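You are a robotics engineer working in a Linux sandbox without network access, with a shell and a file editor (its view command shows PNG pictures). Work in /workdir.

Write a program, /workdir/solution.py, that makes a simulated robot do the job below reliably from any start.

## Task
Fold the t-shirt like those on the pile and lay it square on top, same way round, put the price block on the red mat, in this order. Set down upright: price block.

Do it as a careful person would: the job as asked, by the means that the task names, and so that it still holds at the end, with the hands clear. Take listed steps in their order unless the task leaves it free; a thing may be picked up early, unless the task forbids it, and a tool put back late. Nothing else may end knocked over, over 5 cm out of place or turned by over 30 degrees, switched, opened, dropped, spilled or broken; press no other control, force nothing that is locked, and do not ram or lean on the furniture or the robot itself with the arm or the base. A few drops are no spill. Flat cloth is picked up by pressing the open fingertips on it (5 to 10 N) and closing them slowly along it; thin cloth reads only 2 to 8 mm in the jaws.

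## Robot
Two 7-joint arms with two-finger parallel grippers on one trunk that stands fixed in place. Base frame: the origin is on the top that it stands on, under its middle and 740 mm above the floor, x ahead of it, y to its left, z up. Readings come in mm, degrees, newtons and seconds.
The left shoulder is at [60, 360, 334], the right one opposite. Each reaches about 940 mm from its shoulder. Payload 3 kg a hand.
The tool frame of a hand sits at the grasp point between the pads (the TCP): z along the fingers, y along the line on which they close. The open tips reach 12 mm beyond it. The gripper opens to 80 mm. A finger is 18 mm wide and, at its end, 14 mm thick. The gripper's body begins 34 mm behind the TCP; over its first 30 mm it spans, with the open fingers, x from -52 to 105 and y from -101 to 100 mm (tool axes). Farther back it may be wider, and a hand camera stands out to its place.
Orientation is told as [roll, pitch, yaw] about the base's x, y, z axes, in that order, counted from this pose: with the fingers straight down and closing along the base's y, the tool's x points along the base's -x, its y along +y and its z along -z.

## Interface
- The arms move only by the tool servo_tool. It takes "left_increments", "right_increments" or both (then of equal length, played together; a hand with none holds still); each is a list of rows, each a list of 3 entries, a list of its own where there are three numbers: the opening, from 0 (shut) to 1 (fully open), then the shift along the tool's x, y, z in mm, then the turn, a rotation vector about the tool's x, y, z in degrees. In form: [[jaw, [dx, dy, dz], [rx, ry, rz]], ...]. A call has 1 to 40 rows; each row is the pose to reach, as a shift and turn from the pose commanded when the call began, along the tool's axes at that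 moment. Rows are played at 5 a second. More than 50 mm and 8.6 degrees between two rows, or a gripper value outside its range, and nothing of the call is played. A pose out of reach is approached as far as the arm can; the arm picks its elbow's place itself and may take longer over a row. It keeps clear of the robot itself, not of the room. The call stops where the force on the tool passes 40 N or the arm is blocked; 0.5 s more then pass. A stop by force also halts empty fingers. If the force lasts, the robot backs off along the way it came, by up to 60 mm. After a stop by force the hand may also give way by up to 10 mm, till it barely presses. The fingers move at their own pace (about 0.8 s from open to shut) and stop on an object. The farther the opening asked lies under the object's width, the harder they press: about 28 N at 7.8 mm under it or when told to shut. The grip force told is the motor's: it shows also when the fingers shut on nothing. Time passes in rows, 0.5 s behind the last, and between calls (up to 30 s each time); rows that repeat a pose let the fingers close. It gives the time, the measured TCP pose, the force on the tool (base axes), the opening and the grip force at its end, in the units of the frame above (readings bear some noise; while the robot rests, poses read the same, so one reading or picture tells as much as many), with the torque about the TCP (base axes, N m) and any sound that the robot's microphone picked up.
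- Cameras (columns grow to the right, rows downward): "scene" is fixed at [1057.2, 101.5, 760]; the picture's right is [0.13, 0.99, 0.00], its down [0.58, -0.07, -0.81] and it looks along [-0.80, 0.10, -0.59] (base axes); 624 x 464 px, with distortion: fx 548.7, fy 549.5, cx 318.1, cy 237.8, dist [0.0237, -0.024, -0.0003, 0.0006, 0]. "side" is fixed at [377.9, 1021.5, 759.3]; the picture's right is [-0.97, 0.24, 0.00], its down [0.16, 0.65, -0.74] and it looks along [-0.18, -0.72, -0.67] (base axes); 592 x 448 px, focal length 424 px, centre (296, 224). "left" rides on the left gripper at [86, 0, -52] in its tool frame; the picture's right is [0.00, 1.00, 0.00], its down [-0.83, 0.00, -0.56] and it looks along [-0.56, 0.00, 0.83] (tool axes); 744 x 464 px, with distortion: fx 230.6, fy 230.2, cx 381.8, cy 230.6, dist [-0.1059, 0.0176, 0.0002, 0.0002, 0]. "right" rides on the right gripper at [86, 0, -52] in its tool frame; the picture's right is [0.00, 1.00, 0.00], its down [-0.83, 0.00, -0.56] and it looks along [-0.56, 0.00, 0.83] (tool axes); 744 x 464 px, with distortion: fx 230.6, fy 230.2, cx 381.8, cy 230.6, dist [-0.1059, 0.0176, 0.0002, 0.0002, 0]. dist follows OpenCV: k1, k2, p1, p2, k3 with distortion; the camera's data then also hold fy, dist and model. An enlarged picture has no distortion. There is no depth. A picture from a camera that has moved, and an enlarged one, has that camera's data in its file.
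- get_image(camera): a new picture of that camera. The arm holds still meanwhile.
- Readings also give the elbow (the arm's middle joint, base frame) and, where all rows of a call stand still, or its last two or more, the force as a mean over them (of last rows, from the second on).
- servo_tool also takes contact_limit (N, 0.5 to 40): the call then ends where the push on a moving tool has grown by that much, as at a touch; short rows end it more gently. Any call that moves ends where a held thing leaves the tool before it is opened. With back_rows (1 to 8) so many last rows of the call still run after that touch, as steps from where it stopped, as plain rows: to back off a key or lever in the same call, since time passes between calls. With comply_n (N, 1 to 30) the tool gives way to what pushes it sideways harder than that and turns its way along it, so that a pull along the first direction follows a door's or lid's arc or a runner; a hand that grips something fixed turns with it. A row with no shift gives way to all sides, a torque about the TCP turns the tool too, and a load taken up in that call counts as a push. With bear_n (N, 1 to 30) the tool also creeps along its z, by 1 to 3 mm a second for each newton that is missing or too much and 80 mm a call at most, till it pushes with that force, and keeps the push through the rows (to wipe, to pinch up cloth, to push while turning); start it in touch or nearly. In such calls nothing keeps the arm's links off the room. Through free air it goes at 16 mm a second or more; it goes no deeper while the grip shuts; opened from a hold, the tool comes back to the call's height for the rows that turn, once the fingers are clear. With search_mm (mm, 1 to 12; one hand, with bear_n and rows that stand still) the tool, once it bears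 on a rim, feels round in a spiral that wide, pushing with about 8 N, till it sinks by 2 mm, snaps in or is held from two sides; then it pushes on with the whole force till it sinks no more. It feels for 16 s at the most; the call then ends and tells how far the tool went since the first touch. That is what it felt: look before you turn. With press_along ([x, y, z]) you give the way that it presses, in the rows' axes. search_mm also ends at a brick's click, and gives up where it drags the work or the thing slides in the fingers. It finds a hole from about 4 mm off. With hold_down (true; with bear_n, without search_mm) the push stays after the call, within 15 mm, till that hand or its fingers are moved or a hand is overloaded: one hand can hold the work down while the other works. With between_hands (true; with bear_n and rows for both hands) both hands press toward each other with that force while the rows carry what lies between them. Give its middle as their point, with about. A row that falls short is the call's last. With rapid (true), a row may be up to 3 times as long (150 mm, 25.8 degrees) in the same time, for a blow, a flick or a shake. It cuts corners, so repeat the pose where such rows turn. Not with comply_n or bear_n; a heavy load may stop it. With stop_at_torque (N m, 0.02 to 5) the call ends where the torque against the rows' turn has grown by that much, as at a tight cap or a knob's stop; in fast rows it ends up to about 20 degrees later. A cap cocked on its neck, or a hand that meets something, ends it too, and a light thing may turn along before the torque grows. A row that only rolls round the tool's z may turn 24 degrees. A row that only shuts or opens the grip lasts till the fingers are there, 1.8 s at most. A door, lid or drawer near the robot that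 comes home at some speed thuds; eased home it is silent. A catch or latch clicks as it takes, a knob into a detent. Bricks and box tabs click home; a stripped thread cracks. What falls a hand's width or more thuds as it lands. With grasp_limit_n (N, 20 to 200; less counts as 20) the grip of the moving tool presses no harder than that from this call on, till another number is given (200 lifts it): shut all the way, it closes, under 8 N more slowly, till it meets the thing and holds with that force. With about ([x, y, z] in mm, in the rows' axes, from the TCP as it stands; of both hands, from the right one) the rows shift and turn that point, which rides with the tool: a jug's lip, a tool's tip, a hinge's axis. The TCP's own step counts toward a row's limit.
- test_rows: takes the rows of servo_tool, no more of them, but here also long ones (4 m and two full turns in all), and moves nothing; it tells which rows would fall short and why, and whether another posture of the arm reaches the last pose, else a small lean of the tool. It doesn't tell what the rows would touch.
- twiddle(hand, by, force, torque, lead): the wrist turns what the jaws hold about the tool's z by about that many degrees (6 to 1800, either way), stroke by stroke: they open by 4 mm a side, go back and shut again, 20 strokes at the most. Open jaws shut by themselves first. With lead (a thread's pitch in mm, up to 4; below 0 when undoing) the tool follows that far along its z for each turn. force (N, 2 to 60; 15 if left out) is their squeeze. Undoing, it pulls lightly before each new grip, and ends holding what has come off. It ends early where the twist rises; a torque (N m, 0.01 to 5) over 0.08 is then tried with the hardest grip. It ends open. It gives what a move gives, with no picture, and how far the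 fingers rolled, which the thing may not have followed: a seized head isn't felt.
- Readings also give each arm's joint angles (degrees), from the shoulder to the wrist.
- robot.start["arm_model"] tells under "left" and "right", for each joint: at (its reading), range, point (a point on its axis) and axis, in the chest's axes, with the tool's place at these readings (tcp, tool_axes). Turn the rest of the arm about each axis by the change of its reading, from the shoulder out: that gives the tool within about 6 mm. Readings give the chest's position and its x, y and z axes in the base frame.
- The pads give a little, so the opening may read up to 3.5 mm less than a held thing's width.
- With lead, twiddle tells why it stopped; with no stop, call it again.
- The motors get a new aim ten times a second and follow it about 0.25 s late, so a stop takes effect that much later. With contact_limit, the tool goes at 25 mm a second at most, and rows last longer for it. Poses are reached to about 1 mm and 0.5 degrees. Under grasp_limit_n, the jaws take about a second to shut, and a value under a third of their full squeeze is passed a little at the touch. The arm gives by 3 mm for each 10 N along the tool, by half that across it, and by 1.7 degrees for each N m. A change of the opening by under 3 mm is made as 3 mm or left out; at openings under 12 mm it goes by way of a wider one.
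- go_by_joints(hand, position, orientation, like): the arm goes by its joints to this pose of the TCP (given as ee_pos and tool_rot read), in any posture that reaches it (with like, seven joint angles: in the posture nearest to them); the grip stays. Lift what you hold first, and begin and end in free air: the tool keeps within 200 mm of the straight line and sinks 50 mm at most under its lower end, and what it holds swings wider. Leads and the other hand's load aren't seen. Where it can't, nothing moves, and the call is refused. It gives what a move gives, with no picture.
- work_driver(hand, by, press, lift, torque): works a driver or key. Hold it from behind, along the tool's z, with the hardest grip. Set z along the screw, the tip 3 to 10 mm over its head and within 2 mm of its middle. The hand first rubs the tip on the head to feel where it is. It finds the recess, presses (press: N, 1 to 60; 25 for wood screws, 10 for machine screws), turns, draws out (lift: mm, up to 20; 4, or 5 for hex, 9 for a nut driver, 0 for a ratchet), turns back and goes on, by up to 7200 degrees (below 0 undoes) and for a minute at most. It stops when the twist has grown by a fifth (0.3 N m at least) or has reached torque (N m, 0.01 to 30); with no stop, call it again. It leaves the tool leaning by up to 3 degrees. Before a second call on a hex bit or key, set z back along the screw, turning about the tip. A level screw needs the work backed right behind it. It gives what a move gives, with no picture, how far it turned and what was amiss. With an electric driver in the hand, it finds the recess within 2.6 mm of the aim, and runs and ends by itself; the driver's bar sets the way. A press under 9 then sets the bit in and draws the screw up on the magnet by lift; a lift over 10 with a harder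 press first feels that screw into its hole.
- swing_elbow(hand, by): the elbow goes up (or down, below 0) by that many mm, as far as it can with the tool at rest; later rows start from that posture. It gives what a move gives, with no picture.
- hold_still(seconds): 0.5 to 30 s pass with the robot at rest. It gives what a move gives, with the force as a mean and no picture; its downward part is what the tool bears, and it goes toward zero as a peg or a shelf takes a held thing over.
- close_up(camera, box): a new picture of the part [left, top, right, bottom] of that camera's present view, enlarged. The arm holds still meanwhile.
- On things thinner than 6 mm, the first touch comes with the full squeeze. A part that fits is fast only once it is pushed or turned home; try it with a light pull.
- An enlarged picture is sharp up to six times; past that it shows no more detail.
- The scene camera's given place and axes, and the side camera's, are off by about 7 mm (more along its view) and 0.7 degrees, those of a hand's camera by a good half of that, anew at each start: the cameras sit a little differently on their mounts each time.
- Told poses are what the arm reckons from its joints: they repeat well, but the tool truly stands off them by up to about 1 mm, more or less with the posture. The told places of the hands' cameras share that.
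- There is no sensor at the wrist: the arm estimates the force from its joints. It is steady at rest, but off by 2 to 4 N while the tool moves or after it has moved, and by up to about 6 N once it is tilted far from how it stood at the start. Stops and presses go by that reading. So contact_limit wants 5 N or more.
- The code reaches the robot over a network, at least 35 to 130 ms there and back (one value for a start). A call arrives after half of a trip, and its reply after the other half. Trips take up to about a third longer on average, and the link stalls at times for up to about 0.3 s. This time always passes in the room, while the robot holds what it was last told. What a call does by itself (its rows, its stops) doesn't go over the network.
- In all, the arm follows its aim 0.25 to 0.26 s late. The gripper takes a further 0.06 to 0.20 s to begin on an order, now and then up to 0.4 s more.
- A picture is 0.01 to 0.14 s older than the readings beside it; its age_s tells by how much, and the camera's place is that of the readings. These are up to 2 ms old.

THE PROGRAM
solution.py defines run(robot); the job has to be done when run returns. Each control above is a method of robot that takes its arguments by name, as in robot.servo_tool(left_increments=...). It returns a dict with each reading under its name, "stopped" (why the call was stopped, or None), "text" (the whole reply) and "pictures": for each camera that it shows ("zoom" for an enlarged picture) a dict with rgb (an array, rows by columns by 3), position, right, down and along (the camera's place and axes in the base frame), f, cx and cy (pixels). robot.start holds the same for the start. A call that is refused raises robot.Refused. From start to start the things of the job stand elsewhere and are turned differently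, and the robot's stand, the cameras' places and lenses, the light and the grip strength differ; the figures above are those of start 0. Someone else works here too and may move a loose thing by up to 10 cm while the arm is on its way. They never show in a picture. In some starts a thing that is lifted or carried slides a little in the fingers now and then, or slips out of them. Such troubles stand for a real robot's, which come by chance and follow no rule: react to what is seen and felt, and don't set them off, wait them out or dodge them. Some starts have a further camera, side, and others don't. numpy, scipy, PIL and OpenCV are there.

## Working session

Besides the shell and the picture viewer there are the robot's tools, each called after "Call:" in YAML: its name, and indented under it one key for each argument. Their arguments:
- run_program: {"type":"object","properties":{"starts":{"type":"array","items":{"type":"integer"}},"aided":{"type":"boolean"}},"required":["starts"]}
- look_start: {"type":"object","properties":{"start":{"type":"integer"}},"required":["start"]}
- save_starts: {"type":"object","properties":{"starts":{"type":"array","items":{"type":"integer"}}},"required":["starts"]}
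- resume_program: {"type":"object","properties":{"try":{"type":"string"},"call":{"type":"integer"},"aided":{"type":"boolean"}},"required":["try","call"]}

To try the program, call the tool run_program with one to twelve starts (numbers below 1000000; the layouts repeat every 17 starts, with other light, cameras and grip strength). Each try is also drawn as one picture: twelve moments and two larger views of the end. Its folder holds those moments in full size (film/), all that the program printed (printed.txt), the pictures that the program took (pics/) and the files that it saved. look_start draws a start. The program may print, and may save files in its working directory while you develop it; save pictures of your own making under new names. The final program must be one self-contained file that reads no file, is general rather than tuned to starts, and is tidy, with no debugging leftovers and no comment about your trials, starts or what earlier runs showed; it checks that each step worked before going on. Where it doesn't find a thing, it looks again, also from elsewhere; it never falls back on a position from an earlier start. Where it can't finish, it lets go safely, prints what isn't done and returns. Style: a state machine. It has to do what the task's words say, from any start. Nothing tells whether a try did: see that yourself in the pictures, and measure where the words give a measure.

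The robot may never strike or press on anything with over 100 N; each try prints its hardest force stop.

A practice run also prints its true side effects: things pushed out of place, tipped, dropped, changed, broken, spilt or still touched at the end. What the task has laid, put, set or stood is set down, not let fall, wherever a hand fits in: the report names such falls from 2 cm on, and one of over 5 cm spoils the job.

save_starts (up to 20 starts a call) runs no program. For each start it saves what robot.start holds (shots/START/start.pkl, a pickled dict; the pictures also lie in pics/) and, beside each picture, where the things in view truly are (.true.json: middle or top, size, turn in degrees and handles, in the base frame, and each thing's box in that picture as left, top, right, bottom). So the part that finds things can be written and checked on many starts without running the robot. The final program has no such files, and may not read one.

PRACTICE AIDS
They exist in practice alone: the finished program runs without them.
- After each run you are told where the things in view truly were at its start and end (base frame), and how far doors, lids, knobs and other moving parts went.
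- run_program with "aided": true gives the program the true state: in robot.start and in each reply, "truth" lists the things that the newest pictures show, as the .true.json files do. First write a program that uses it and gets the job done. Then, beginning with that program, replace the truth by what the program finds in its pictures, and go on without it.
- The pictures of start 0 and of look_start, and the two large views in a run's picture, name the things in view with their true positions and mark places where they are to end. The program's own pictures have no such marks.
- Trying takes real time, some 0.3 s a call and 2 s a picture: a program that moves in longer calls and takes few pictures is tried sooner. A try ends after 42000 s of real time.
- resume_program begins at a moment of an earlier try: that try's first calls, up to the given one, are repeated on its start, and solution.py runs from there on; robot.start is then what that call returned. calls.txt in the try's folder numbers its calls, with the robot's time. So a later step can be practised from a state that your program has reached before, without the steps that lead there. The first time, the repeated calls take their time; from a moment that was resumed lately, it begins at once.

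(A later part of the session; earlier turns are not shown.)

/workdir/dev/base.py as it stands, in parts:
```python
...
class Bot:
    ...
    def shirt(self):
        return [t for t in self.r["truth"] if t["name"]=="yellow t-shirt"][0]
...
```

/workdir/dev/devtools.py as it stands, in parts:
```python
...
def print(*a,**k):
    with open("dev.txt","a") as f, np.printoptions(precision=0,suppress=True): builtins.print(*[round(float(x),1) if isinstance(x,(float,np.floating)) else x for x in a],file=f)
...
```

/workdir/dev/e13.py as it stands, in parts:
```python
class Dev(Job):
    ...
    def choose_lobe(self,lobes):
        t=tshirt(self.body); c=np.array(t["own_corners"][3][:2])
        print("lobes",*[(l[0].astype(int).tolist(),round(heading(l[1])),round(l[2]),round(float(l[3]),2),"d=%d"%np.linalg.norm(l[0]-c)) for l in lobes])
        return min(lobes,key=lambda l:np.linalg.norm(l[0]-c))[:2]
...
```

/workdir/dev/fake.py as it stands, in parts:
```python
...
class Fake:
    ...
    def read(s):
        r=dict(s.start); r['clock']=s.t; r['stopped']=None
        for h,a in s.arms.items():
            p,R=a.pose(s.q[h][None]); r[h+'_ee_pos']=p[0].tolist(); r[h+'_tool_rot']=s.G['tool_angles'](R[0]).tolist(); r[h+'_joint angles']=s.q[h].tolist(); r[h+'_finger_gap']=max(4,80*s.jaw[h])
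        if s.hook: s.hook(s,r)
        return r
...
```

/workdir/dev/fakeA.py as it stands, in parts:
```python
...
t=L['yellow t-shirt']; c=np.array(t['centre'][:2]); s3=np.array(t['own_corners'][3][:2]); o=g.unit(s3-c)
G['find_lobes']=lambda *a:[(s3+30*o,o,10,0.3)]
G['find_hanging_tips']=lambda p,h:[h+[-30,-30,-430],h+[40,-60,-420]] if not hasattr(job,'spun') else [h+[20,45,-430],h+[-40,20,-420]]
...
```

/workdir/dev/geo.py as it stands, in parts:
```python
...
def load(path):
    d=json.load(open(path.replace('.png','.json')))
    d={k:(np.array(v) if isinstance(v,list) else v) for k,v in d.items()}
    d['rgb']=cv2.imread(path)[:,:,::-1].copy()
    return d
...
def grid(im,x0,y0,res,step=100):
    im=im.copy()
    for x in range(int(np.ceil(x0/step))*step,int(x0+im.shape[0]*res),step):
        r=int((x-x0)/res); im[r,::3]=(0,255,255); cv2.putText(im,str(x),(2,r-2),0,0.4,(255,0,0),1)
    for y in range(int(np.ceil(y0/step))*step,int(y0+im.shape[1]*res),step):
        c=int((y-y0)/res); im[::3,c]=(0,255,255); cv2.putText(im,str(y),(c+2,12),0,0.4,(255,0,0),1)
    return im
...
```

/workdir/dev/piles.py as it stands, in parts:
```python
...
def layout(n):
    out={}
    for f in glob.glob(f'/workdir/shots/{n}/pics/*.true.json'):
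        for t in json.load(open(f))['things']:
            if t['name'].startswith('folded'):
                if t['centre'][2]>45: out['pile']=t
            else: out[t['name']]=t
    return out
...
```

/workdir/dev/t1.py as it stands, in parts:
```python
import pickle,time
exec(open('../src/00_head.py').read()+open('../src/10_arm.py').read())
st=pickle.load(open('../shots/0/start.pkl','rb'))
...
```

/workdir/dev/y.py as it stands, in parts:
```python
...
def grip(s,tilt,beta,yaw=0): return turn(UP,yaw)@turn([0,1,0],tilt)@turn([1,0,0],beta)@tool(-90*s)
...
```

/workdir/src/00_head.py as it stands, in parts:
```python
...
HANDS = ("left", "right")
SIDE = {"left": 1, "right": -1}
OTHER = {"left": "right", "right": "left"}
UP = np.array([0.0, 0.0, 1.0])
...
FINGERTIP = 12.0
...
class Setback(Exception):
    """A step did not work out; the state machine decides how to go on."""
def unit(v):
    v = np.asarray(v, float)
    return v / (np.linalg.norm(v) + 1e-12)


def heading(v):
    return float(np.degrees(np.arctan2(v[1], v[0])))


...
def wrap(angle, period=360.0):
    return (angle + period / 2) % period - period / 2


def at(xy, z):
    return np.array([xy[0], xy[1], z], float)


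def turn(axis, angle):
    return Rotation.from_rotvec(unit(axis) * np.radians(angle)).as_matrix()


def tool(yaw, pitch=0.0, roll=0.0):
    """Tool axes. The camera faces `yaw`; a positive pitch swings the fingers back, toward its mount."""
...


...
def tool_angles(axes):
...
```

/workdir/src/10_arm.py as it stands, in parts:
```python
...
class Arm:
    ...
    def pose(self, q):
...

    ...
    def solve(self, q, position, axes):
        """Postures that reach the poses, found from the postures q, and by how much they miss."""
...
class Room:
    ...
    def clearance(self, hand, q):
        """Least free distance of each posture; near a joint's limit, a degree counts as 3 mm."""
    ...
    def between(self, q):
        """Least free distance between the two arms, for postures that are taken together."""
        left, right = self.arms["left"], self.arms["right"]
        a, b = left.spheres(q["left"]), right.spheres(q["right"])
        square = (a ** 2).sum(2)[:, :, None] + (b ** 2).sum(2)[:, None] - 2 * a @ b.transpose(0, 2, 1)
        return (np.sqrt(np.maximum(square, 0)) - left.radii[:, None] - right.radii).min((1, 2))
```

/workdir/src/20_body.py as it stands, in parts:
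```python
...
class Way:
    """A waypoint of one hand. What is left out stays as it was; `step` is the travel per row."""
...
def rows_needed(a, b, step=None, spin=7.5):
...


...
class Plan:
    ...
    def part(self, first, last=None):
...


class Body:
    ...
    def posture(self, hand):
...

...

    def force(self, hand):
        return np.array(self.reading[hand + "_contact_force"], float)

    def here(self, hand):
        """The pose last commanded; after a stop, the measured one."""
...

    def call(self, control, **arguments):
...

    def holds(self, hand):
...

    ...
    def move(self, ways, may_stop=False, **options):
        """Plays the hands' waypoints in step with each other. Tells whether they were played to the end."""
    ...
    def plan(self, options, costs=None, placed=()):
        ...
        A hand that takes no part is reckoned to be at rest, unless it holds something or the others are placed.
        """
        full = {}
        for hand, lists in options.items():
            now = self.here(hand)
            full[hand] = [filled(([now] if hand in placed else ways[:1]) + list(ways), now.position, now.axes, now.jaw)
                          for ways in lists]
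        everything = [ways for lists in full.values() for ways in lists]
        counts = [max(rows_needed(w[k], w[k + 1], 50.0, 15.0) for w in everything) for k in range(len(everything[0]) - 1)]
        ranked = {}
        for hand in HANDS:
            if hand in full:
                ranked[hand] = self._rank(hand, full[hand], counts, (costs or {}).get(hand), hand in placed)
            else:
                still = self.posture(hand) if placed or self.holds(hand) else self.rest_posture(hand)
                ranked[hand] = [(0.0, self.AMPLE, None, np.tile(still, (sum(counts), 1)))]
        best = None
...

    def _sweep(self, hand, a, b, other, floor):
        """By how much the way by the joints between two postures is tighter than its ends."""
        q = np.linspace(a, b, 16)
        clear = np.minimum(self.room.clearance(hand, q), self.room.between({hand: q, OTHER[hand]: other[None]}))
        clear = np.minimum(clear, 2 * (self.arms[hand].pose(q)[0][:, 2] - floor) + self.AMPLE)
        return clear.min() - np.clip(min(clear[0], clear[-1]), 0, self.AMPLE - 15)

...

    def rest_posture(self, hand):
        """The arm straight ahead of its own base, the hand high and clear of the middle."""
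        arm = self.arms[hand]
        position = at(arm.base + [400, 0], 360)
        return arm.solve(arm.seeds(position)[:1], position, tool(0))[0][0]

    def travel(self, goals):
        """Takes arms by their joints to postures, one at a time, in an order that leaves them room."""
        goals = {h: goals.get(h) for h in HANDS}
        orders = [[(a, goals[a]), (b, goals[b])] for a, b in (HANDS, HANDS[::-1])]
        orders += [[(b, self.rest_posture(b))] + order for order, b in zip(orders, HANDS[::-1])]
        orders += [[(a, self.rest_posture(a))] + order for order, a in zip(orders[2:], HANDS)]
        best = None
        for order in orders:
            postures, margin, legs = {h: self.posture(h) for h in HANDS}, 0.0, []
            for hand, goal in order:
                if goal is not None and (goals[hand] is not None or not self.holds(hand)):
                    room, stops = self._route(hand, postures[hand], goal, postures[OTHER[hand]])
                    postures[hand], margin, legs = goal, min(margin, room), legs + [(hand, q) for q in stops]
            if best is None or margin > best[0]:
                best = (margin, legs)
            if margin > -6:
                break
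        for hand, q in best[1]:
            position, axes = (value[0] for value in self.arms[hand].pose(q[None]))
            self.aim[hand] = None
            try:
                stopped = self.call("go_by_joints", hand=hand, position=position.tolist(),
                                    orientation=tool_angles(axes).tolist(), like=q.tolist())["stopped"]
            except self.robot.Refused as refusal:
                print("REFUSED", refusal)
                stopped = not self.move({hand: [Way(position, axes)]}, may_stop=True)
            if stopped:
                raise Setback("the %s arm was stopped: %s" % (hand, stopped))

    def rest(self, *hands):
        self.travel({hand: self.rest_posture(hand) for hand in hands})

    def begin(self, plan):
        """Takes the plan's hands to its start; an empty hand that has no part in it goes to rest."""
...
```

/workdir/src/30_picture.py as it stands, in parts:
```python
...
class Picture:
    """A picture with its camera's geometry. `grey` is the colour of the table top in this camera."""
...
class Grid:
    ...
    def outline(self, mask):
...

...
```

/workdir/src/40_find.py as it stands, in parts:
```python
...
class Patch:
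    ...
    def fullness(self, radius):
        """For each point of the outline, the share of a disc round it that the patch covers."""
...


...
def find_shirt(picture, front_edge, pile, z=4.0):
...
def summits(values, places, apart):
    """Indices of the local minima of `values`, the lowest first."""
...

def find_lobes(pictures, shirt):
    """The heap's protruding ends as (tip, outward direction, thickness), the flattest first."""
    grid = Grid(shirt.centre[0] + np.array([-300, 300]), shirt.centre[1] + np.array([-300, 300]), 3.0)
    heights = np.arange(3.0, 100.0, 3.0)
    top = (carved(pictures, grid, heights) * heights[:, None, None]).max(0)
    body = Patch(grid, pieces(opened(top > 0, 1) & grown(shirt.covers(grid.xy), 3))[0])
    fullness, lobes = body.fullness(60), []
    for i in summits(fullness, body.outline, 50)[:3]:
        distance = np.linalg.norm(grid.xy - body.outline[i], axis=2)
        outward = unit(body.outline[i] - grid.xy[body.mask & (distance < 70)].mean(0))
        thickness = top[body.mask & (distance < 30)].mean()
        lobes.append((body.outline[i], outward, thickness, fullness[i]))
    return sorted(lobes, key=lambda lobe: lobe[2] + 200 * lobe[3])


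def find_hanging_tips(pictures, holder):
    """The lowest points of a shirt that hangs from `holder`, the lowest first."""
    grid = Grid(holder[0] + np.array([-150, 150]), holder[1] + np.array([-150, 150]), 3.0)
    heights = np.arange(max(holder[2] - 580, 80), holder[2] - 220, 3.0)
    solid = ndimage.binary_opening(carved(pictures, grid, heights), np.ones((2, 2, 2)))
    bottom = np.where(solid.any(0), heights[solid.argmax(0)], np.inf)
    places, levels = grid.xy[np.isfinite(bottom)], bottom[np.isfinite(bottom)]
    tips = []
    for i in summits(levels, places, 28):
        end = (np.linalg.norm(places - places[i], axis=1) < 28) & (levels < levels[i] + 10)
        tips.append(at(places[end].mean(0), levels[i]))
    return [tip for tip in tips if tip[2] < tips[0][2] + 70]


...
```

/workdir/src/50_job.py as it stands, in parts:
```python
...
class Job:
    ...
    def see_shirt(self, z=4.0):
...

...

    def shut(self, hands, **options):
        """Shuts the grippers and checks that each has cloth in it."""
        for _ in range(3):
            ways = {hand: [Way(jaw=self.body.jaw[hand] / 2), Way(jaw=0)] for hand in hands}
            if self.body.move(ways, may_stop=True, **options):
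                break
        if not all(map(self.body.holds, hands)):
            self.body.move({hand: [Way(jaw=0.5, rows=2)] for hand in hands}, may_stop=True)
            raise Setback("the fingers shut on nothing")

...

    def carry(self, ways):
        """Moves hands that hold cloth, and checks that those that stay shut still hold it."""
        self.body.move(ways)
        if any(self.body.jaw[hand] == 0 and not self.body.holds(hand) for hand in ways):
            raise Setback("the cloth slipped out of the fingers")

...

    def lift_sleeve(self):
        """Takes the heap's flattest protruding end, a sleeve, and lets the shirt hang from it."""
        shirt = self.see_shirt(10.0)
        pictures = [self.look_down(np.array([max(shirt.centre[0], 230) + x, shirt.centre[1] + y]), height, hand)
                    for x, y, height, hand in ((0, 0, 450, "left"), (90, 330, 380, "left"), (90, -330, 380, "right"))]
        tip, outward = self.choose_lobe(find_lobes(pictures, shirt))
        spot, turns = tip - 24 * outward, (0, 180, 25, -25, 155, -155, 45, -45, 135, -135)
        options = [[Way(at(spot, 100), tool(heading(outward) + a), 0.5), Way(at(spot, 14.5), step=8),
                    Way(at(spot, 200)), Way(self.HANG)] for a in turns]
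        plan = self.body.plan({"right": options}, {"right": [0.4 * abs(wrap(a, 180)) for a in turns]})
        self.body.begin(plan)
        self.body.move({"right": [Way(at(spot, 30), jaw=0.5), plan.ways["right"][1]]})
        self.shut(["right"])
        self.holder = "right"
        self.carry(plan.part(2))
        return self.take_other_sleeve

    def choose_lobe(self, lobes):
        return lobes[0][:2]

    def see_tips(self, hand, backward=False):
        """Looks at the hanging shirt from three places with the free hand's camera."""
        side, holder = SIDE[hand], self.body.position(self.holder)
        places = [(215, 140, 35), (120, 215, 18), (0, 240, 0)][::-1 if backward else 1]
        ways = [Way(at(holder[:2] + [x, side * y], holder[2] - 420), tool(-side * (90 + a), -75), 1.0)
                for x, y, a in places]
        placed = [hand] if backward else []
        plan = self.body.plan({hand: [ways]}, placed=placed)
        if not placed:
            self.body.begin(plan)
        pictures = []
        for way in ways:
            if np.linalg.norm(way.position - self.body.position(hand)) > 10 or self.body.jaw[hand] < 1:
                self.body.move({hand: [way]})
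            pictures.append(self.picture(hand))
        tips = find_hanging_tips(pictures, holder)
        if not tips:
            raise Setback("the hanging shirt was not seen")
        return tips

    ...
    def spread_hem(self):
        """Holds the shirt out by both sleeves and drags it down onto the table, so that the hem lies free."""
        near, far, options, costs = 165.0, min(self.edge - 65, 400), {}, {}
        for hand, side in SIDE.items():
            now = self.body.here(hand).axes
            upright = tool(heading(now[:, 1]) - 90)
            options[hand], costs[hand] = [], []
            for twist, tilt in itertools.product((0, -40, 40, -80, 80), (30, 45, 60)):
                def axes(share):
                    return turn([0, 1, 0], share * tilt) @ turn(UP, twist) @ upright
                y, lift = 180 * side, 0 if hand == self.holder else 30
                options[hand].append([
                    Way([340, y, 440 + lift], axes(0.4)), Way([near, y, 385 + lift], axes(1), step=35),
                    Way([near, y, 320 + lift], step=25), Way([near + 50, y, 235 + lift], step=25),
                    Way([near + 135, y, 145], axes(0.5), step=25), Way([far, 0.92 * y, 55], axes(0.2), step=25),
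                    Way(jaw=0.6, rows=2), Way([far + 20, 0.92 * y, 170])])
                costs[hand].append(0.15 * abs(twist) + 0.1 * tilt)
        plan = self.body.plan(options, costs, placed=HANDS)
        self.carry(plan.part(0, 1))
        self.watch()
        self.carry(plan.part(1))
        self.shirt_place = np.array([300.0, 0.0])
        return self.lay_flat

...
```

```bash
cd /workdir && python3 - <<'E'
s=open('src/10_arm.py').read()
s=s.replace('''        """Least free distance between the two arms, for postures that are taken together."""''','''        """Least free distance between the two arms, beyond the margin that the robot itself keeps."""''')
s=s.replace("- left.radii[:, None] - right.radii).min((1, 2))","- left.radii[:, None] - right.radii).min((1, 2)) - 20")
open('src/10_arm.py','w').write(s)

s=open('src/20_body.py').read()
a=s.index("    def _sweep("); b=s.index("    def rest_posture")
s=s[:a]+'''    def _sweep(self, hand, a, b, other, floor, apart):
        """By how much the way by the joints between two postures is tighter than it has to be."""
        q = np.linspace(a, b, 16)
        clear = np.minimum(self.room.clearance(hand, q), 2 * (self.arms[hand].pose(q)[0][:, 2] - floor) + self.AMPLE)
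        return min(clear.min() - np.clip(min(clear[0], clear[-1]), 0, 20),
                   self.room.between({hand: q, OTHER[hand]: other[None]}).min() - apart)

    def _route(self, hand, now, goal, other, apart):
        """The postures that lead from one to another with the most room, and the margin that they leave."""
        arm = self.arms[hand]
        if np.abs(goal - now).max() < 1.5:
            return 0.0, []
        ends = arm.pose(np.array([now, goal]))[0]
        floor = min(ends[:, 2].min(), 130)
        best = (self._sweep(hand, now, goal, other, floor, apart), [goal])
        if best[0] > -6:
            return best
        lifted = [arm.solve(q[None].copy(), at(p + 60 * unit(at(p[:2] - arm.base, 0)), max(p[2] + 100, 280)),
                            arm.pose(q[None])[1])[0][0] for q, p in zip((now, goal), ends)]
        rest = self.rest_posture(hand)
        for stops in ([lifted[0]], [lifted[1]], lifted, [rest], [lifted[0], rest, lifted[1]]):
            chain = [now] + stops + [goal]
            margin = min(self._sweep(hand, a, b, other, floor, apart) for a, b in zip(chain, chain[1:]))
            if margin > best[0]:
                best = (margin, stops + [goal])
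            if margin > -6:
                break
        return best

'''+s[b:]
a=s.index("    def travel("); b=s.index("    def rest(self")
s=s[:a]+'''    def _legs(self, goals, roundabout):
        """Moves of one arm at a time that lead to the goals, in an order that leaves the arms room."""
        now = {h: self.posture(h) for h in HANDS}
        apart = min(25, *(self.room.between({h: q.get(h, now[h])[None] for h in HANDS})[0] for q in (now, goals)))
        orders = [[(a, goals.get(a)), (b, goals.get(b))] for a, b in (HANDS, HANDS[::-1])]
        orders += [[(b, self.rest_posture(b))] + order for order, b in zip(orders, HANDS[::-1])]
        orders += [[(a, self.rest_posture(a))] + order for order, a in zip(orders[2:], HANDS)]
        best = None
        for order in orders[4 if roundabout else 0:]:
            postures, margin, legs = dict(now), 0.0, []
            for hand, goal in order:
                if goal is not None and (hand in goals or not self.holds(hand)):
                    room, stops = self._route(hand, postures[hand], goal, postures[OTHER[hand]], apart)
                    postures[hand], margin, legs = goal, min(margin, room), legs + [(hand, q) for q in stops]
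            if best is None or margin > best[0]:
                best = (margin, legs)
            if margin > -6:
                break
        return best[1]

    def travel(self, goals, roundabout=False):
        """Takes arms by their joints to postures; where the robot finds no way, by way of rest."""
        for hand, q in self._legs(goals, roundabout):
            position, axes = (value[0] for value in self.arms[hand].pose(q[None]))
            self.aim[hand] = None
            try:
                stopped = self.call("go_by_joints", hand=hand, position=position.tolist(),
                                    orientation=tool_angles(axes).tolist(), like=q.tolist())["stopped"]
            except self.robot.Refused as refusal:
                print("REFUSED", refusal, hand, self.posture(hand), q)
                if not roundabout:
                    return self.travel(goals, True)
                stopped = not self.move({hand: [Way(position, axes)]}, may_stop=True)
            if stopped:
                raise Setback("the %s arm was stopped on its way" % hand)

'''+s[b:]
s=s.replace("rows_needed(w[k], w[k + 1], 50.0, 15.0)","rows_needed(w[k], w[k + 1], 40.0, 15.0)")
s=s.replace('''    def force(self, hand):''','''    def grip(self, hand):
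        return self.reading[hand + "_grip_force"]

    def force(self, hand):''')
open('src/20_body.py','w').write(s)

s=open('src/40_find.py').read()
a=s.index("def find_lobes("); b=s.index("def find_hanging_tips")
s=s[:a]+'''def find_lobes(shirt):
    """The three ends that stick out most from a heap, as (tip, outward direction); the loneliest first."""
    tips = shirt.outline[summits(shirt.fullness(60), shirt.outline, 50)[:3]]
    lobes = []
    for tip in tips:
        near = shirt.mask & (np.linalg.norm(shirt.grid.xy - tip, axis=2) < 70)
        lobes.append((tip, unit(tip - shirt.grid.xy[near].mean(0))))
    return sorted(lobes, key=lambda lobe: -np.linalg.norm(tips - lobe[0], axis=1).sum())


'''+s[b:]
open('src/40_find.py','w').write(s)

s=open('src/50_job.py').read()
a=s.index("    def shut("); b=s.index("    def carry(")
s=s[:a]+'''    def shut(self, hands, slowly=False, **options):
        """Shuts the grippers and checks that each has something in it."""
        for _ in range(4):
            ways = {hand: [Way(jaw=self.body.jaw[hand] / 2 * slowly), Way(jaw=0, rows=1 if slowly else 2)] for hand in hands}
            if self.body.move(ways, may_stop=True, **options) and min(map(self.body.grip, hands)) > 2.5:
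                break
        if not all(map(self.body.holds, hands)):
            raise Setback("the fingers shut on nothing")

    def pinch(self, plan):
        """Begins a plan whose second waypoint lies just above flat cloth, and pinches the cloth up there."""
        self.body.begin(plan)
        self.body.move({hand: [Way(ways[1].position + 20 * UP, jaw=self.PINCH_OPENING), Way(ways[1].position, step=20)]
                        for hand, ways in plan.ways.items()})
        self.body.move({hand: [Way(rows=5)] for hand in plan.ways}, bear_n=self.PINCH_FORCE)
        self.shut(list(plan.ways), slowly=True, bear_n=self.PINCH_FORCE)
        self.carry({hand: [Way(self.body.position(hand) + 14 * UP, step=14)] for hand in plan.ways})

'''+s[b:]
a=s.index("    def lift_sleeve("); b=s.index("    def see_tips(")
s=s[:a]+'''    def lift_sleeve(self):
        """Takes the end that sticks out of the heap by itself, a sleeve, and lets the shirt hang from it."""
        tip, outward = self.choose_lobe(find_lobes(self.see_shirt(10.0)))
        spot, options, costs = tip - 24 * outward, [], []
        for yaw, pitch in itertools.product((0, 180, 25, -25, 155, -155, 45, -45, 135, -135), (0, 15, -15, 28, -28)):
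            axes = tool(heading(outward) + yaw, pitch)
            touch = at(spot, 2.5 + 0.15 * abs(pitch)) - FINGERTIP * axes[:, 2]
            options.append([Way(touch + 85 * UP, axes), Way(touch + 16 * UP, jaw=0.5), Way(touch, step=8),
                            Way(at(spot + 0.3 * (self.HANG[:2] - spot), 200)), Way(self.HANG, tool(heading(outward) + yaw))])
            costs.append(0.4 * abs(wrap(yaw, 180)) + 0.5 * abs(pitch))
        plan = self.body.plan({"right": options}, {"right": costs})
        self.body.begin(plan)
        self.body.move(plan.part(1, 3))
        self.shut(["right"])
        self.holder = "right"
        self.carry(plan.part(3))
        return self.take_other_sleeve

    def choose_lobe(self, lobes):
        return lobes[0]

'''+s[b:]
a=s.index("        near, far, options, costs = 165.0"); b=s.index("        plan = self.body.plan(options, costs, placed=HANDS)")
s=s[:a]+'''        near, far, options, costs = 172.0, min(self.edge - 55, 410), {}, {}
        for hand, side in SIDE.items():
            now = self.body.here(hand).axes
            upright = tool(heading(now[:, 1]) - 90)
            options[hand], costs[hand] = [], []
            for twist, tilt in itertools.product((0, -40, 40, -80, 80), (30, 45, 60)):
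                def axes(share):
                    return turn([0, 1, 0], share * tilt) @ turn(UP, twist) @ upright
                y, lift = 180 * side + 20 * SIDE[OTHER[self.holder]], 0 if hand == self.holder else 24
                options[hand].append([
                    Way([340, y, 440 + lift], axes(0.4)), Way([near, y, 385 + lift], axes(1), step=35),
                    Way([near, y, 330 + lift], step=25), Way([near + 85, y, 250 + lift], step=25),
                    Way([near + 175, y, 168 + lift], axes(0.5), step=25), Way([far, y, 115], axes(0.3), step=25),
                    Way([far - 8, 0.92 * y, 55], axes(0.2), step=25), Way(jaw=0.6, rows=2), Way([far + 12, 0.92 * y, 170])])
                costs[hand].append(0.15 * abs(twist) + 0.1 * tilt)
'''+s[b:]
open('src/50_job.py','w').write(s)

s=open('dev/e13.py').read()
s=s.replace('''(l[0].astype(int).tolist(),round(heading(l[1])),round(l[2]),round(float(l[3]),2),"d=%d"''','''(l[0].astype(int).tolist(),round(heading(l[1])),"d=%d"''')
open('dev/e13.py','w').write(s)
s=open('dev/fakeA.py').read()
s=s.replace("[(s3+30*o,o,10,0.3)]","[(s3+32*o,o)]")
open('dev/fakeA.py','w').write(s)
s=open('dev/fake.py').read()
s=s.replace("r[h+'_finger_gap']=max(4,80*s.jaw[h])","r[h+'_finger_gap']=max(4,80*s.jaw[h]); r[h+'_grip_force']=20")
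open('dev/fake.py','w').write(s)
E
./mk.sh dev/e13.py && cd dev && for a in "3 432" "4 432" "2 432" "11 432" "13 482"; do echo "== $a"; python3 fakeA.py $a 2>&1 | grep -v "!! cl" | grep -v "^flat\|^strip\|^packet\|^edge" | cut -c1-200; done
python3 - <<'E'
from geo import *
import glob,pickle
exec(open('lib.py').read())
for d in sorted(glob.glob('/workdir/runs/01[156]_*')):
    n=int(d.split('start')[1])
    for f in sorted(glob.glob(d+'/pics/*_left.png')+glob.glob(d+'/pics/*_right.png')):
        p=load(f)
        if p['along'][2]<-0.98 and abs(p['position'][1])<150 and p['position'][0]<400:
            pic=Picture(p); pile=type('P',(),dict(centre=np.array([150,570.])))
            s=find_shirt(pic,482,pile,10.)
            from piles import layout
            c=np.array(layout(n or 17)['yellow t-shirt']['own_corners'][3][:2])
            fu=s.fullness(60); ix=summits(fu,s.outline,50)
            print(d[-11:],[int(np.linalg.norm(l[0]-c)) for l in find_lobes(s)],fu[ix[:5]].round(2),[int(np.linalg.norm(s.outline[i]-c)) for i in ix[:5]]); break
E
```

```text
== 3 432
PLAN feel_front_edge 35 {'l': 0}
PLAN lift_sleeve 33 {'r': 32}
PLAN see_tips 24 {'l': 0}
PLAN spin 35 {'r': 0}
PLAN see_tips 24 {'l': 0}
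PLAN take_other_sleeve 35 {'l': 0}
PLAN spread_hem 32 {'l': 8, 'r': 2}
PLAN lay_flat 0 {'l': 0, 'r': 6} l.joint4=1@[218, 113, 65] r.joint4=3@[184, -135, 64]
PLAN fold_side 15 {'r': 6, 'l': 0} between=14@[461, 8, 113]
PLAN fold_side 15 {'l': 6, 'r': 5} between=14@[199, -25, 113]
PLAN fold_in_half 30 {'l': 11, 'r': 6}
PLAN stack 34 {'l': 7}
time 184.50000000000009
== 4 432
PLAN feel_front_edge 35 {'l': 0}
PLAN lift_sleeve 12 {'r': 26} r.trunk=12@[93, 52, 16]
PLAN see_tips 24 {'l': 0}
PLAN spin 35 {'r': 1}
PLAN see_tips 24 {'l': 0}
PLAN take_other_sleeve 35 {'l': 0}
PLAN spread_hem 32 {'l': 8, 'r': 4}
PLAN lay_flat 0 {'l': 0, 'r': 6} l.joint4=1@[218, 113, 65] r.joint4=3@[184, -135, 65]
PLAN fold_side 15 {'r': 6, 'l': 0} between=14@[461, 8, 113]
PLAN fold_side 15 {'l': 6, 'r': 5} between=14@[199, -25, 113]
PLAN fold_in_half 30 {'l': 11, 'r': 6}
PLAN stack 2 {'l': 7} l.back=2@[9, 601, 305]
time 185.30000000000007
== 2 432
PLAN feel_front_edge 35 {'l': 0}
PLAN lift_sleeve 28 {'r': 15}
PLAN see_tips 24 {'l': 0}
PLAN spin 35 {'r': 0}
PLAN see_tips 24 {'l': 0}
PLAN take_other_sleeve 35 {'l': 0}
PLAN spread_hem 32 {'l': 8, 'r': 2}
PLAN lay_flat 0 {'l': 0, 'r': 6} l.joint4=1@[218, 113, 65] r.joint4=3@[184, -135, 65]
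PLAN fold_side 15 {'r': 6, 'l': 0} between=14@[461, 8, 113]
PLAN fold_side 15 {'l': 6, 'r': 5} between=14@[199, -25, 113]
PLAN fold_in_half 30 {'l': 11, 'r': 6}
PLAN stack 14 {'l': 7} l.back=14@[-43, 601, 305]
time 184.50000000000009
== 11 432
PLAN feel_front_edge 35 {'l': 0}
PLAN lift_sleeve 11 {'r': 4} r.table=10@[100, -4, 17]
PLAN see_tips 24 {'l': 0}
PLAN spin 35 {'r': 0}
PLAN see_tips 24 {'l': 0}
PLAN take_other_sleeve 35 {'l': 0}
PLAN spread_hem 32 {'l': 8, 'r': 2}
PLAN lay_flat 0 {'l': 0, 'r': 6} l.joint4=1@[218, 113, 64] r.joint4=3@[184, -135, 64]
PLAN fold_side 15 {'r': 6, 'l': 0} between=14@[461, 8, 113]
PLAN fold_side 15 {'l': 6, 'r': 5} between=14@[199, -25, 113]
PLAN fold_in_half 30 {'l': 11, 'r': 6}
PLAN stack 26 {'l': 7}
time 183.70000000000007
== 13 482
PLAN feel_front_edge 35 {'l': 0}
PLAN lift_sleeve 20 {'r': 10}
PLAN see_tips 24 {'l': 0}
PLAN spin 35 {'r': 0}
PLAN see_tips 24 {'l': 0}
PLAN take_other_sleeve 35 {'l': 0}
PLAN spread_hem 26 {'l': 0, 'r': 0}
PLAN lay_flat -1 {'l': 0, 'r': 6} l.joint4=1@[218, 113, 64] r.joint4=3@[184, -135, 65]
PLAN fold_side 35 {'r': 5, 'l': 5}
PLAN fold_side 35 {'l': 5, 'r': 5}
PLAN fold_in_half 29 {'l': 7, 'r': 7}
PLAN stack 20 {'l': 7}
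time 186.30000000000007
/011_start0 [32, 232, 208] [0.26 0.28 0.35 0.39 0.39] [232, 32, 208, 141, 67]
/011_start1 [30, 232, 206] [0.25 0.27 0.35 0.39 0.39] [232, 30, 206, 64, 130]
011_start10 [36, 225, 201] [0.27 0.28 0.35 0.38 0.38] [225, 36, 201, 65, 139]
011_start11 [36, 225, 201] [0.26 0.28 0.34 0.39 0.39] [225, 36, 201, 53, 169]
/011_start2 [31, 231, 202] [0.25 0.29 0.35 0.38 0.38] [231, 31, 202, 175, 53]
/011_start5 [41, 222, 198] [0.27 0.28 0.35 0.39 0.39] [222, 41, 198, 54, 130]
/015_start0 [32, 233, 209] [0.27 0.28 0.35 0.39 0.39] [233, 32, 209, 67, 181]
/015_start1 [30, 232, 206] [0.25 0.27 0.35 0.38 0.39] [232, 30, 206, 61, 134]
015_start10 [36, 226, 201] [0.26 0.28 0.35 0.38 0.39] [226, 36, 201, 65, 175]
015_start13 [30, 230, 205] [0.27 0.29 0.34 0.39 0.39] [230, 30, 205, 59, 175]
/015_start3 [32, 235, 205] [0.26 0.29 0.35 0.39 0.39] [235, 32, 205, 57, 179]
/015_start5 [40, 223, 198] [0.26 0.28 0.35 0.38 0.39] [223, 40, 198, 59, 131]
/015_start6 [36, 231, 201] [0.25 0.28 0.34 0.38 0.39] [231, 36, 201, 55, 127]
/015_start8 [30, 230, 206] [0.26 0.27 0.35 0.39 0.39] [230, 30, 206, 137, 68]
/016_start0 [33, 232, 206] [0.26 0.28 0.35 0.38 0.39] [232, 33, 206, 66, 184]
/016_start1 [31, 233, 204] [0.25 0.27 0.35 0.39 0.4 ] [233, 31, 204, 61, 128]
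016_start10 [36, 226, 202] [0.27 0.28 0.35 0.39 0.39] [226, 36, 202, 61, 175]
016_start13 [30, 231, 206] [0.27 0.29 0.34 0.38 0.39] [231, 30, 206, 185, 59]
/016_start3 [32, 234, 206] [0.27 0.28 0.35 0.39 0.39] [234, 32, 206, 182, 56]
/016_start5 [41, 224, 198] [0.26 0.28 0.34 0.38 0.39] [224, 41, 198, 59, 132]
/016_start6 [33, 232, 203] [0.25 0.28 0.35 0.38 0.39] [232, 33, 203, 55, 176]
/016_start8 [29, 231, 207] [0.27 0.28 0.34 0.39 0.39] [231, 29, 207, 66, 137]
```

Call:
run_program:
  starts: [0,1,3,4,5,8,10,13]
  aided: true

```text
start 0: the program ran to its end; ended at 245 s after 119 calls; force stops 0; side effects: shop tee is still touched; picture: runs/017_start0/film.png
truly, at the start (base frame, mm): yellow t-shirt middle [233.0, -87.0, 26.0], its own corners (two of the hem, then the upper outer ends) [[215.0, -82.0, 1.0], [254.0, -136.0, 1.0], [279.0, -170.0, 5.0], [161.0, -20.0, 1.0]], the middle of its top edge [244.0, -201.0, 1.0], 24% lying open; price block middle [302.0, 683.0, 18.0], turned -17.0 degrees; red mat top [347.0, 515.0, 3.0], turned 90.0 degrees
truly, at the end (base frame, mm): yellow t-shirt middle [64.0, 557.0, 81.0], its own corners (two of the hem, then the upper outer ends) [[-13.0, 537.0, 64.0], [44.0, 562.0, 64.0], [-45.0, 599.0, 47.0], [44.0, 501.0, 63.0]], the middle of its top edge [-10.0, 555.0, 81.0], 26% lying open; price block middle [302.0, 683.0, 18.0], turned -17.0 degrees; red mat top [347.0, 515.0, 3.0], turned 90.0 degrees; folded yellow t-shirt middle [93.0, 570.0, 52.0], turned 102.0 degrees; folded yellow t-shirt middle [86.0, 571.0, 31.0], turned 103.0 degrees; folded yellow t-shirt middle [81.0, 563.0, 10.0], turned 101.0 degrees

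start 1: the program ran to its end; ended at 235 s after 118 calls; force stops 1, the hardest at 51 N; side effects: none; picture: runs/017_start1/film.png
truly, at the start (base frame, mm): yellow t-shirt middle [241.0, 34.0, 26.0], its own corners (two of the hem, then the upper outer ends) [[223.0, 40.0, 1.0], [257.0, -17.0, 1.0], [280.0, -53.0, 5.0], [174.0, 107.0, 1.0]], the middle of its top edge [242.0, -81.0, 1.0], 24% lying open; price block middle [311.0, 762.0, 18.0], turned -114.0 degrees; red mat top [347.0, 565.0, 3.0], turned 90.0 degrees; folded yellow t-shirt middle [192.0, 558.0, 52.0], turned 96.0 degrees; folded yellow t-shirt middle [185.0, 559.0, 31.0], turned 97.0 degrees; folded yellow t-shirt middle [180.0, 554.0, 10.0], turned 94.0 degrees
truly, at the end (base frame, mm): yellow t-shirt middle [180.0, 558.0, 81.0], its own corners (two of the hem, then the upper outer ends) [[104.0, 529.0, 82.0], [145.0, 546.0, 66.0], [72.0, 629.0, 45.0], [149.0, 484.0, 70.0]], the middle of its top edge [114.0, 561.0, 118.0], 27% lying open; price block middle [311.0, 762.0, 18.0], turned -114.0 degrees; red mat top [347.0, 565.0, 3.0], turned 90.0 degrees; folded yellow t-shirt middle [192.0, 558.0, 52.0], turned 96.0 degrees; folded yellow t-shirt middle [185.0, 559.0, 31.0], turned 97.0 degrees; folded yellow t-shirt middle [180.0, 554.0, 10.0], turned 94.0 degrees

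start 3: the program ran to its end; ended at 154 s after 76 calls; force stops 0; side effects: shop tee is still touched; picture: runs/017_start3/film.png
truly, at the start (base frame, mm): yellow t-shirt middle [176.0, -32.0, 26.0], its own corners (two of the hem, then the upper outer ends) [[159.0, -24.0, 1.0], [189.0, -83.0, 1.0], [208.0, -121.0, 5.0], [114.0, 46.0, 1.0]], the middle of its top edge [169.0, -146.0, 1.0], 24% lying open; price block middle [372.0, 685.0, 18.0], turned 116.0 degrees; red mat top [347.0, 565.0, 3.0], turned 90.0 degrees; folded yellow t-shirt middle [167.0, 654.0, 52.0], turned 109.0 degrees; folded yellow t-shirt middle [161.0, 661.0, 31.0], turned 110.0 degrees; folded yellow t-shirt middle [158.0, 651.0, 10.0], turned 108.0 degrees
truly, at the end (base frame, mm): yellow t-shirt middle [289.0, -17.0, 5.0], its own corners (two of the hem, then the upper outer ends) [[73.0, -151.0, 2.0], [75.0, 36.0, 26.0], [396.0, 92.0, 27.0], [391.0, -174.0, 1.0]], the middle of its top edge [452.0, 12.0, -36.0], 62% lying open; price block middle [372.0, 685.0, 18.0], turned 116.0 degrees; red mat top [347.0, 565.0, 3.0], turned 90.0 degrees

start 4: the program ran to its end; ended at 120 s after 63 calls; force stops 0; side effects: none; picture: runs/017_start4/film.png
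truly, at the start (base frame, mm): yellow t-shirt middle [179.0, -6.0, 26.0], its own corners (two of the hem, then the upper outer ends) [[160.0, -4.0, 1.0], [207.0, -52.0, 1.0], [237.0, -81.0, 5.0], [97.0, 49.0, 1.0]], the middle of its top edge [207.0, -118.0, 1.0], 24% lying open; price block middle [309.0, 718.0, 18.0], turned -155.0 degrees; red mat top [347.0, 515.0, 3.0], turned 90.0 degrees; folded yellow t-shirt middle [109.0, 561.0, 52.0], turned 71.0 degrees; folded yellow t-shirt middle [109.0, 570.0, 31.0], turned 72.0 degrees; folded yellow t-shirt middle [102.0, 565.0, 10.0], turned 70.0 degrees
truly, at the end (base frame, mm): yellow t-shirt middle [191.0, 38.0, 9.0], its own corners (two of the hem, then the upper outer ends) [[228.0, 121.0, 2.0], [184.0, 193.0, 2.0], [384.0, 171.0, 6.0], [104.0, -171.0, 22.0]], the middle of its top edge [304.0, -64.0, 14.0], 59% lying open; price block middle [309.0, 718.0, 18.0], turned -155.0 degrees; red mat top [347.0, 515.0, 3.0], turned 90.0 degrees

start 5: the program ran to its end; ended at 171 s after 77 calls; force stops 0; side effects: shop tee is still touched; picture: runs/017_start5/film.png
truly, at the start (base frame, mm): yellow t-shirt middle [248.0, -52.0, 26.0], its own corners (two of the hem, then the upper outer ends) [[229.0, -50.0, 1.0], [277.0, -96.0, 1.0], [308.0, -125.0, 5.0], [164.0, 1.0, 1.0]], the middle of its top edge [280.0, -162.0, 1.0], 24% lying open; price block middle [399.0, 756.0, 18.0], turned -127.0 degrees; red mat top [397.0, 565.0, 3.0], turned 90.0 degrees; folded yellow t-shirt middle [177.0, 574.0, 52.0], turned 108.0 degrees; folded yellow t-shirt middle [171.0, 579.0, 31.0], turned 109.0 degrees; folded yellow t-shirt middle [167.0, 570.0, 10.0], turned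 106.0 degrees
truly, at the end (base frame, mm): yellow t-shirt middle [332.0, -18.0, 5.0], its own corners (two of the hem, then the upper outer ends) [[110.0, -143.0, 5.0], [119.0, 49.0, 26.0], [458.0, 67.0, 23.0], [433.0, -186.0, 14.0]], the middle of its top edge [501.0, 14.0, -26.0], 67% lying open; price block middle [399.0, 756.0, 18.0], turned -127.0 degrees; red mat top [397.0, 565.0, 3.0], turned 90.0 degrees

start 8: the program ran to its end; ended at 231 s after 118 calls; force stops 0; side effects: none; picture: runs/017_start8/film.png
truly, at the start (base frame, mm): yellow t-shirt middle [254.0, -52.0, 26.0], its own corners (two of the hem, then the upper outer ends) [[236.0, -47.0, 1.0], [276.0, -101.0, 1.0], [302.0, -134.0, 5.0], [180.0, 14.0, 1.0]], the middle of its top edge [268.0, -166.0, 1.0], 24% lying open; price block middle [396.0, 600.0, 18.0], turned 73.0 degrees; red mat top [397.0, 465.0, 3.0], turned 90.0 degrees; folded yellow t-shirt middle [212.0, 546.0, 52.0], turned 87.0 degrees; folded yellow t-shirt middle [208.0, 555.0, 31.0], turned 88.0 degrees; folded yellow t-shirt middle [203.0, 551.0, 10.0], turned 85.0 degrees
truly, at the end (base frame, mm): yellow t-shirt middle [208.0, 546.0, 83.0], its own corners (two of the hem, then the upper outer ends) [[126.0, 560.0, 68.0], [174.0, 602.0, 64.0], [193.0, 572.0, 81.0], [168.0, 495.0, 64.0]], the middle of its top edge [126.0, 539.0, 80.0], 26% lying open; price block middle [396.0, 600.0, 18.0], turned 73.0 degrees; red mat top [397.0, 465.0, 3.0], turned 90.0 degrees; folded yellow t-shirt middle [212.0, 546.0, 52.0], turned 87.0 degrees; folded yellow t-shirt middle [208.0, 555.0, 31.0], turned 88.0 degrees; folded yellow t-shirt middle [203.0, 551.0, 10.0], turned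 85.0 degrees

start 10: the program ran to its end; ended at 88 s after 49 calls; force stops 0; side effects: none; picture: runs/017_start10/film.png
truly, at the start (base frame, mm): yellow t-shirt middle [217.0, -90.0, 26.0], its own corners (two of the hem, then the upper outer ends) [[200.0, -82.0, 1.0], [228.0, -143.0, 1.0], [246.0, -181.0, 5.0], [159.0, -10.0, 1.0]], the middle of its top edge [206.0, -205.0, 1.0], 24% lying open; price block middle [381.0, 722.0, 18.0], turned 26.0 degrees; red mat top [397.0, 565.0, 3.0], turned 90.0 degrees; folded yellow t-shirt middle [105.0, 610.0, 52.0], turned 103.0 degrees; folded yellow t-shirt middle [98.0, 612.0, 31.0], turned 104.0 degrees; folded yellow t-shirt middle [94.0, 603.0, 10.0], turned 102.0 degrees
truly, at the end (base frame, mm): yellow t-shirt middle [402.0, 33.0, 15.0], its own corners (two of the hem, then the upper outer ends) [[322.0, 75.0, 13.0], [417.0, 239.0, 19.0], [434.0, 247.0, 12.0], [388.0, -173.0, 10.0]], the middle of its top edge [383.0, 28.0, 2.0], 31% lying open; price block middle [381.0, 722.0, 18.0], turned 26.0 degrees; red mat top [397.0, 565.0, 3.0], turned 90.0 degrees

start 13: the program ran to its end; ended at 232 s after 118 calls; force stops 0; side effects: none; picture: runs/017_start13/film.png
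truly, at the start (base frame, mm): yellow t-shirt middle [184.0, -95.0, 26.0], its own corners (two of the hem, then the upper outer ends) [[168.0, -86.0, 1.0], [192.0, -148.0, 1.0], [208.0, -187.0, 5.0], [131.0, -12.0, 1.0]], the middle of its top edge [167.0, -209.0, 1.0], 24% lying open; price block middle [425.0, 641.0, 18.0], turned 118.0 degrees; red mat top [397.0, 515.0, 3.0], turned 90.0 degrees; folded yellow t-shirt middle [214.0, 557.0, 52.0], turned 62.0 degrees; folded yellow t-shirt middle [216.0, 560.0, 31.0], turned 63.0 degrees; folded yellow t-shirt middle [208.0, 558.0, 10.0], turned 61.0 degrees
truly, at the end (base frame, mm): yellow t-shirt middle [214.0, 555.0, 82.0], its own corners (two of the hem, then the upper outer ends) [[122.0, 582.0, 73.0], [198.0, 614.0, 75.0], [182.0, 588.0, 79.0], [134.0, 540.0, 63.0]], the middle of its top edge [135.0, 630.0, 102.0], 24% lying open; price block middle [425.0, 641.0, 18.0], turned 118.0 degrees; red mat top [397.0, 515.0, 3.0], turned 90.0 degrees; folded yellow t-shirt middle [214.0, 557.0, 52.0], turned 62.0 degrees; folded yellow t-shirt middle [216.0, 560.0, 31.0], turned 63.0 degrees; folded yellow t-shirt middle [208.0, 558.0, 10.0], turned 61.0 degrees
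```

```bash
cd /workdir; for s in 0 1 3 4 5 8 10 13; do echo "== $s"; grep -v "^  #\|^  truth\|^STATE\|^lobes\|^edge\|^PLAN see\|^PLAN feel\|^expected" runs/017_start$s/dev.txt | cut -c1-200; grep STOP runs/017_start$s/dev.txt | grep -v "^  #1[0-9] "| cut -c1-260; done
```

```text
== 0
PLAN lift_sleeve 24 {'r': 0}
tips [[397, -194, 275], [423, -141, 278]] own choice RIGHT err [ 6. 10.  0.]
PLAN spin 35 {'r': 1}
tips [[320, -70, 266], [290, -89, 269]] own choice RIGHT err [-19.  -4.   2.]
PLAN take_other_sleeve 35 {'l': 2}
PLAN spread_hem 35 {'l': 1, 'r': 1}
PLAN lay_flat 2 {'l': 0, 'r': 3} l.joint4=2@[217, 108, 65] r.joint4=7@[99, -134, 44]
flat [ 74. -10.] 4.7 292.0 300.0 402.2
PLAN fold_side 25 {'r': 6, 'l': 2}
PLAN fold_side 35 {'l': 6, 'r': 6}
strip [ 70. -32.] 8.7 177.0 189.0 406.8
PLAN fold_in_half 28 {'l': 6, 'r': 8}
packet [362.   6.] 9.5 203.0 208.2 overhang 32.7 pile [ 95. 568.] 14.0 184.9 218.1
PLAN stack -4 {'l': 7} l.back=-3@[-23, 544, 305]
== 1
PLAN lift_sleeve 34 {'r': 0}
tips [[425, -152, 276], [393, -200, 279]] own choice RIGHT err [-2. 14.  3.]
PLAN spin 35 {'r': 1}
tips [[310, -85, 273], [280, -102, 273]] own choice RIGHT err [-26. -20.   5.]
PLAN take_other_sleeve 35 {'l': 2}
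PLAN spread_hem 35 {'l': 1, 'r': 2}
PLAN lay_flat 4 {'l': 0, 'r': 4} l.joint4=7@[99, 134, 44] r.joint4=4@[217, -134, 65]
flat [71. -8.] 1.6 285.0 301.0 396.2
PLAN fold_side 25 {'r': 6, 'l': 2}
PLAN fold_side 31 {'l': 6, 'r': 6}
strip [ 71. -24.] 6.5 182.0 194.0 395.6
PLAN fold_in_half 29 {'l': 6, 'r': 8}
packet [354.   3.] 2.5 217.0 198.0 overhang 21.1 pile [192. 556.] 8.1 177.7 213.1
PLAN stack 24 {'l': 7}
  #50 servo t=95 (+0.7, real 6) L [191, 81, 15] [0, 0, -83] F[0, 0, 2] gap 15.2/0.6 R [217, -134, 19] [8, 0, 97] F[0, -1, 0] gap 16.3/0.3 STOP stopped in row 1 (left hand): the force on the tool passed its limit at 51 N (the readings are from after the 
== 3
PLAN lift_sleeve 23 {'r': 32}
tips [[358, -205, 259], [426, -104, 268], [437, -131, 274]] own choice RIGHT err [ 1. -0. -6.]
PLAN spin 35 {'r': 0}
tips [[330, -73, 258], [255, -128, 267]] own choice RIGHT err [-16.   5.  -3.]
PLAN take_other_sleeve 35 {'l': 2}
PLAN spread_hem 35 {'l': 1, 'r': 2}
PLAN lay_flat 6 {'l': 0, 'r': 3} l.joint4=7@[99, 134, 44] r.joint4=5@[252, -159, 64]
flat [74.  8.] -0.1 309.0 311.0 378.2
PLAN fold_side 19 {'r': 5, 'l': 0} between=18@[386, 169, 22]
PLAN fold_side 26 {'l': 6, 'r': 6}
SETBACK the fingers shut on nothing
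== 4
PLAN lift_sleeve 14 {'r': 28} r.trunk=14@[88, 53, 17]
tips [[420, -102, 267], [386, -159, 267], [430, -51, 300]] own choice RIGHT err [-9. 13. -0.]
PLAN spin 35 {'r': 0}
tips [[343, -117, 255], [346, -67, 270]] own choice RIGHT err [ 0. -7. -1.]
PLAN take_other_sleeve 33 {'l': 4}
PLAN spread_hem 17 {'l': 9, 'r': 0}
PLAN lay_flat 17 {'l': 2, 'r': 2}
flat [74. 19.] 4.9 238.0 380.0 319.2
SETBACK the shirt does not lie flat
== 5
PLAN lift_sleeve 31 {'r': 0}
tips [[438, -115, 260], [384, -181, 272]] own choice RIGHT err [-4. 16. -2.]
PLAN spin 35 {'r': 1}
tips [[266, -130, 257], [329, -87, 266]] own choice RIGHT err [ -5. -13.  -3.]
PLAN take_other_sleeve 35 {'l': 2}
PLAN spread_hem 35 {'l': 1, 'r': 1}
PLAN lay_flat 3 {'l': 3, 'r': 4} l.joint4=7@[195, 111, 64] r.joint4=3@[217, -138, 65]
flat [109.   6.] -0.1 305.0 313.0 396.0
PLAN fold_side 35 {'r': 5, 'l': 5}
PLAN fold_side 35 {'l': 5, 'r': 5}
SETBACK the fingers shut on nothing
== 8
PLAN lift_sleeve 35 {'r': 0}
tips [[409, -174, 278], [419, -140, 281]] own choice RIGHT err [-4. 10.  7.]
PLAN spin 35 {'r': 1}
tips [[332, -66, 266], [298, -83, 275]] own choice RIGHT err [-14.  -3.   4.]
PLAN take_other_sleeve 35 {'l': 1}
PLAN spread_hem 35 {'l': 0, 'r': 1}
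PLAN lay_flat -2 {'l': 0, 'r': 0} l.joint4=4@[216, 104, 65] r.joint4=0@[227, -121, 65]
flat [125.  15.] -1.4 291.0 296.0 390.2
PLAN fold_side 35 {'r': 5, 'l': 5}
PLAN fold_side 35 {'l': 5, 'r': 5}
strip [107.  -4.] 5.0 174.0 186.0 414.9
PLAN fold_in_half 29 {'l': 6, 'r': 8}
packet [405.  20.] 5.5 201.5 213.1 overhang 28.9 pile [215. 546.] -1.1 178.0 211.7
PLAN stack 27 {'l': 7}
== 10
PLAN lift_sleeve 30 {'r': 10}
tips [[375, -191, 253], [399, -150, 268]] own choice RIGHT err [ 5.  3. -0.]
PLAN spin 35 {'r': 1}
tips [[334, -111, 250], [347, -86, 262]] own choice WRONG err [-5. -7. -0.]
PLAN take_other_sleeve 35 {'l': 3}
PLAN spread_hem 24 {'l': 1, 'r': 1}
SETBACK the hem does not lie free
== 13
PLAN lift_sleeve 26 {'r': 12}
tips [[391, -194, 266], [422, -143, 278]] own choice RIGHT err [13.  7. -0.]
PLAN spin 35 {'r': 1}
tips [[342, -66, 263], [304, -78, 275]] own choice RIGHT err [-11.   6.   0.]
PLAN take_other_sleeve 35 {'l': 1}
PLAN spread_hem 35 {'l': 0, 'r': 2}
PLAN lay_flat 8 {'l': 0, 'r': 3} l.joint4=8@[207, 89, 65] r.joint4=9@[244, -142, 64]
flat [116.  10.] 0.8 297.0 311.0 396.3
PLAN fold_side 35 {'r': 5, 'l': 5}
PLAN fold_side 35 {'l': 5, 'r': 5}
strip [110.  -6.] 4.1 169.0 176.0 405.4
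PLAN fold_in_half 35 {'l': 7, 'r': 8}
packet [402.  14.] 5.5 185.7 215.3 overhang 26.0 pile [216. 555.] -25.7 179.6 213.7
PLAN stack 25 {'l': 7}
```

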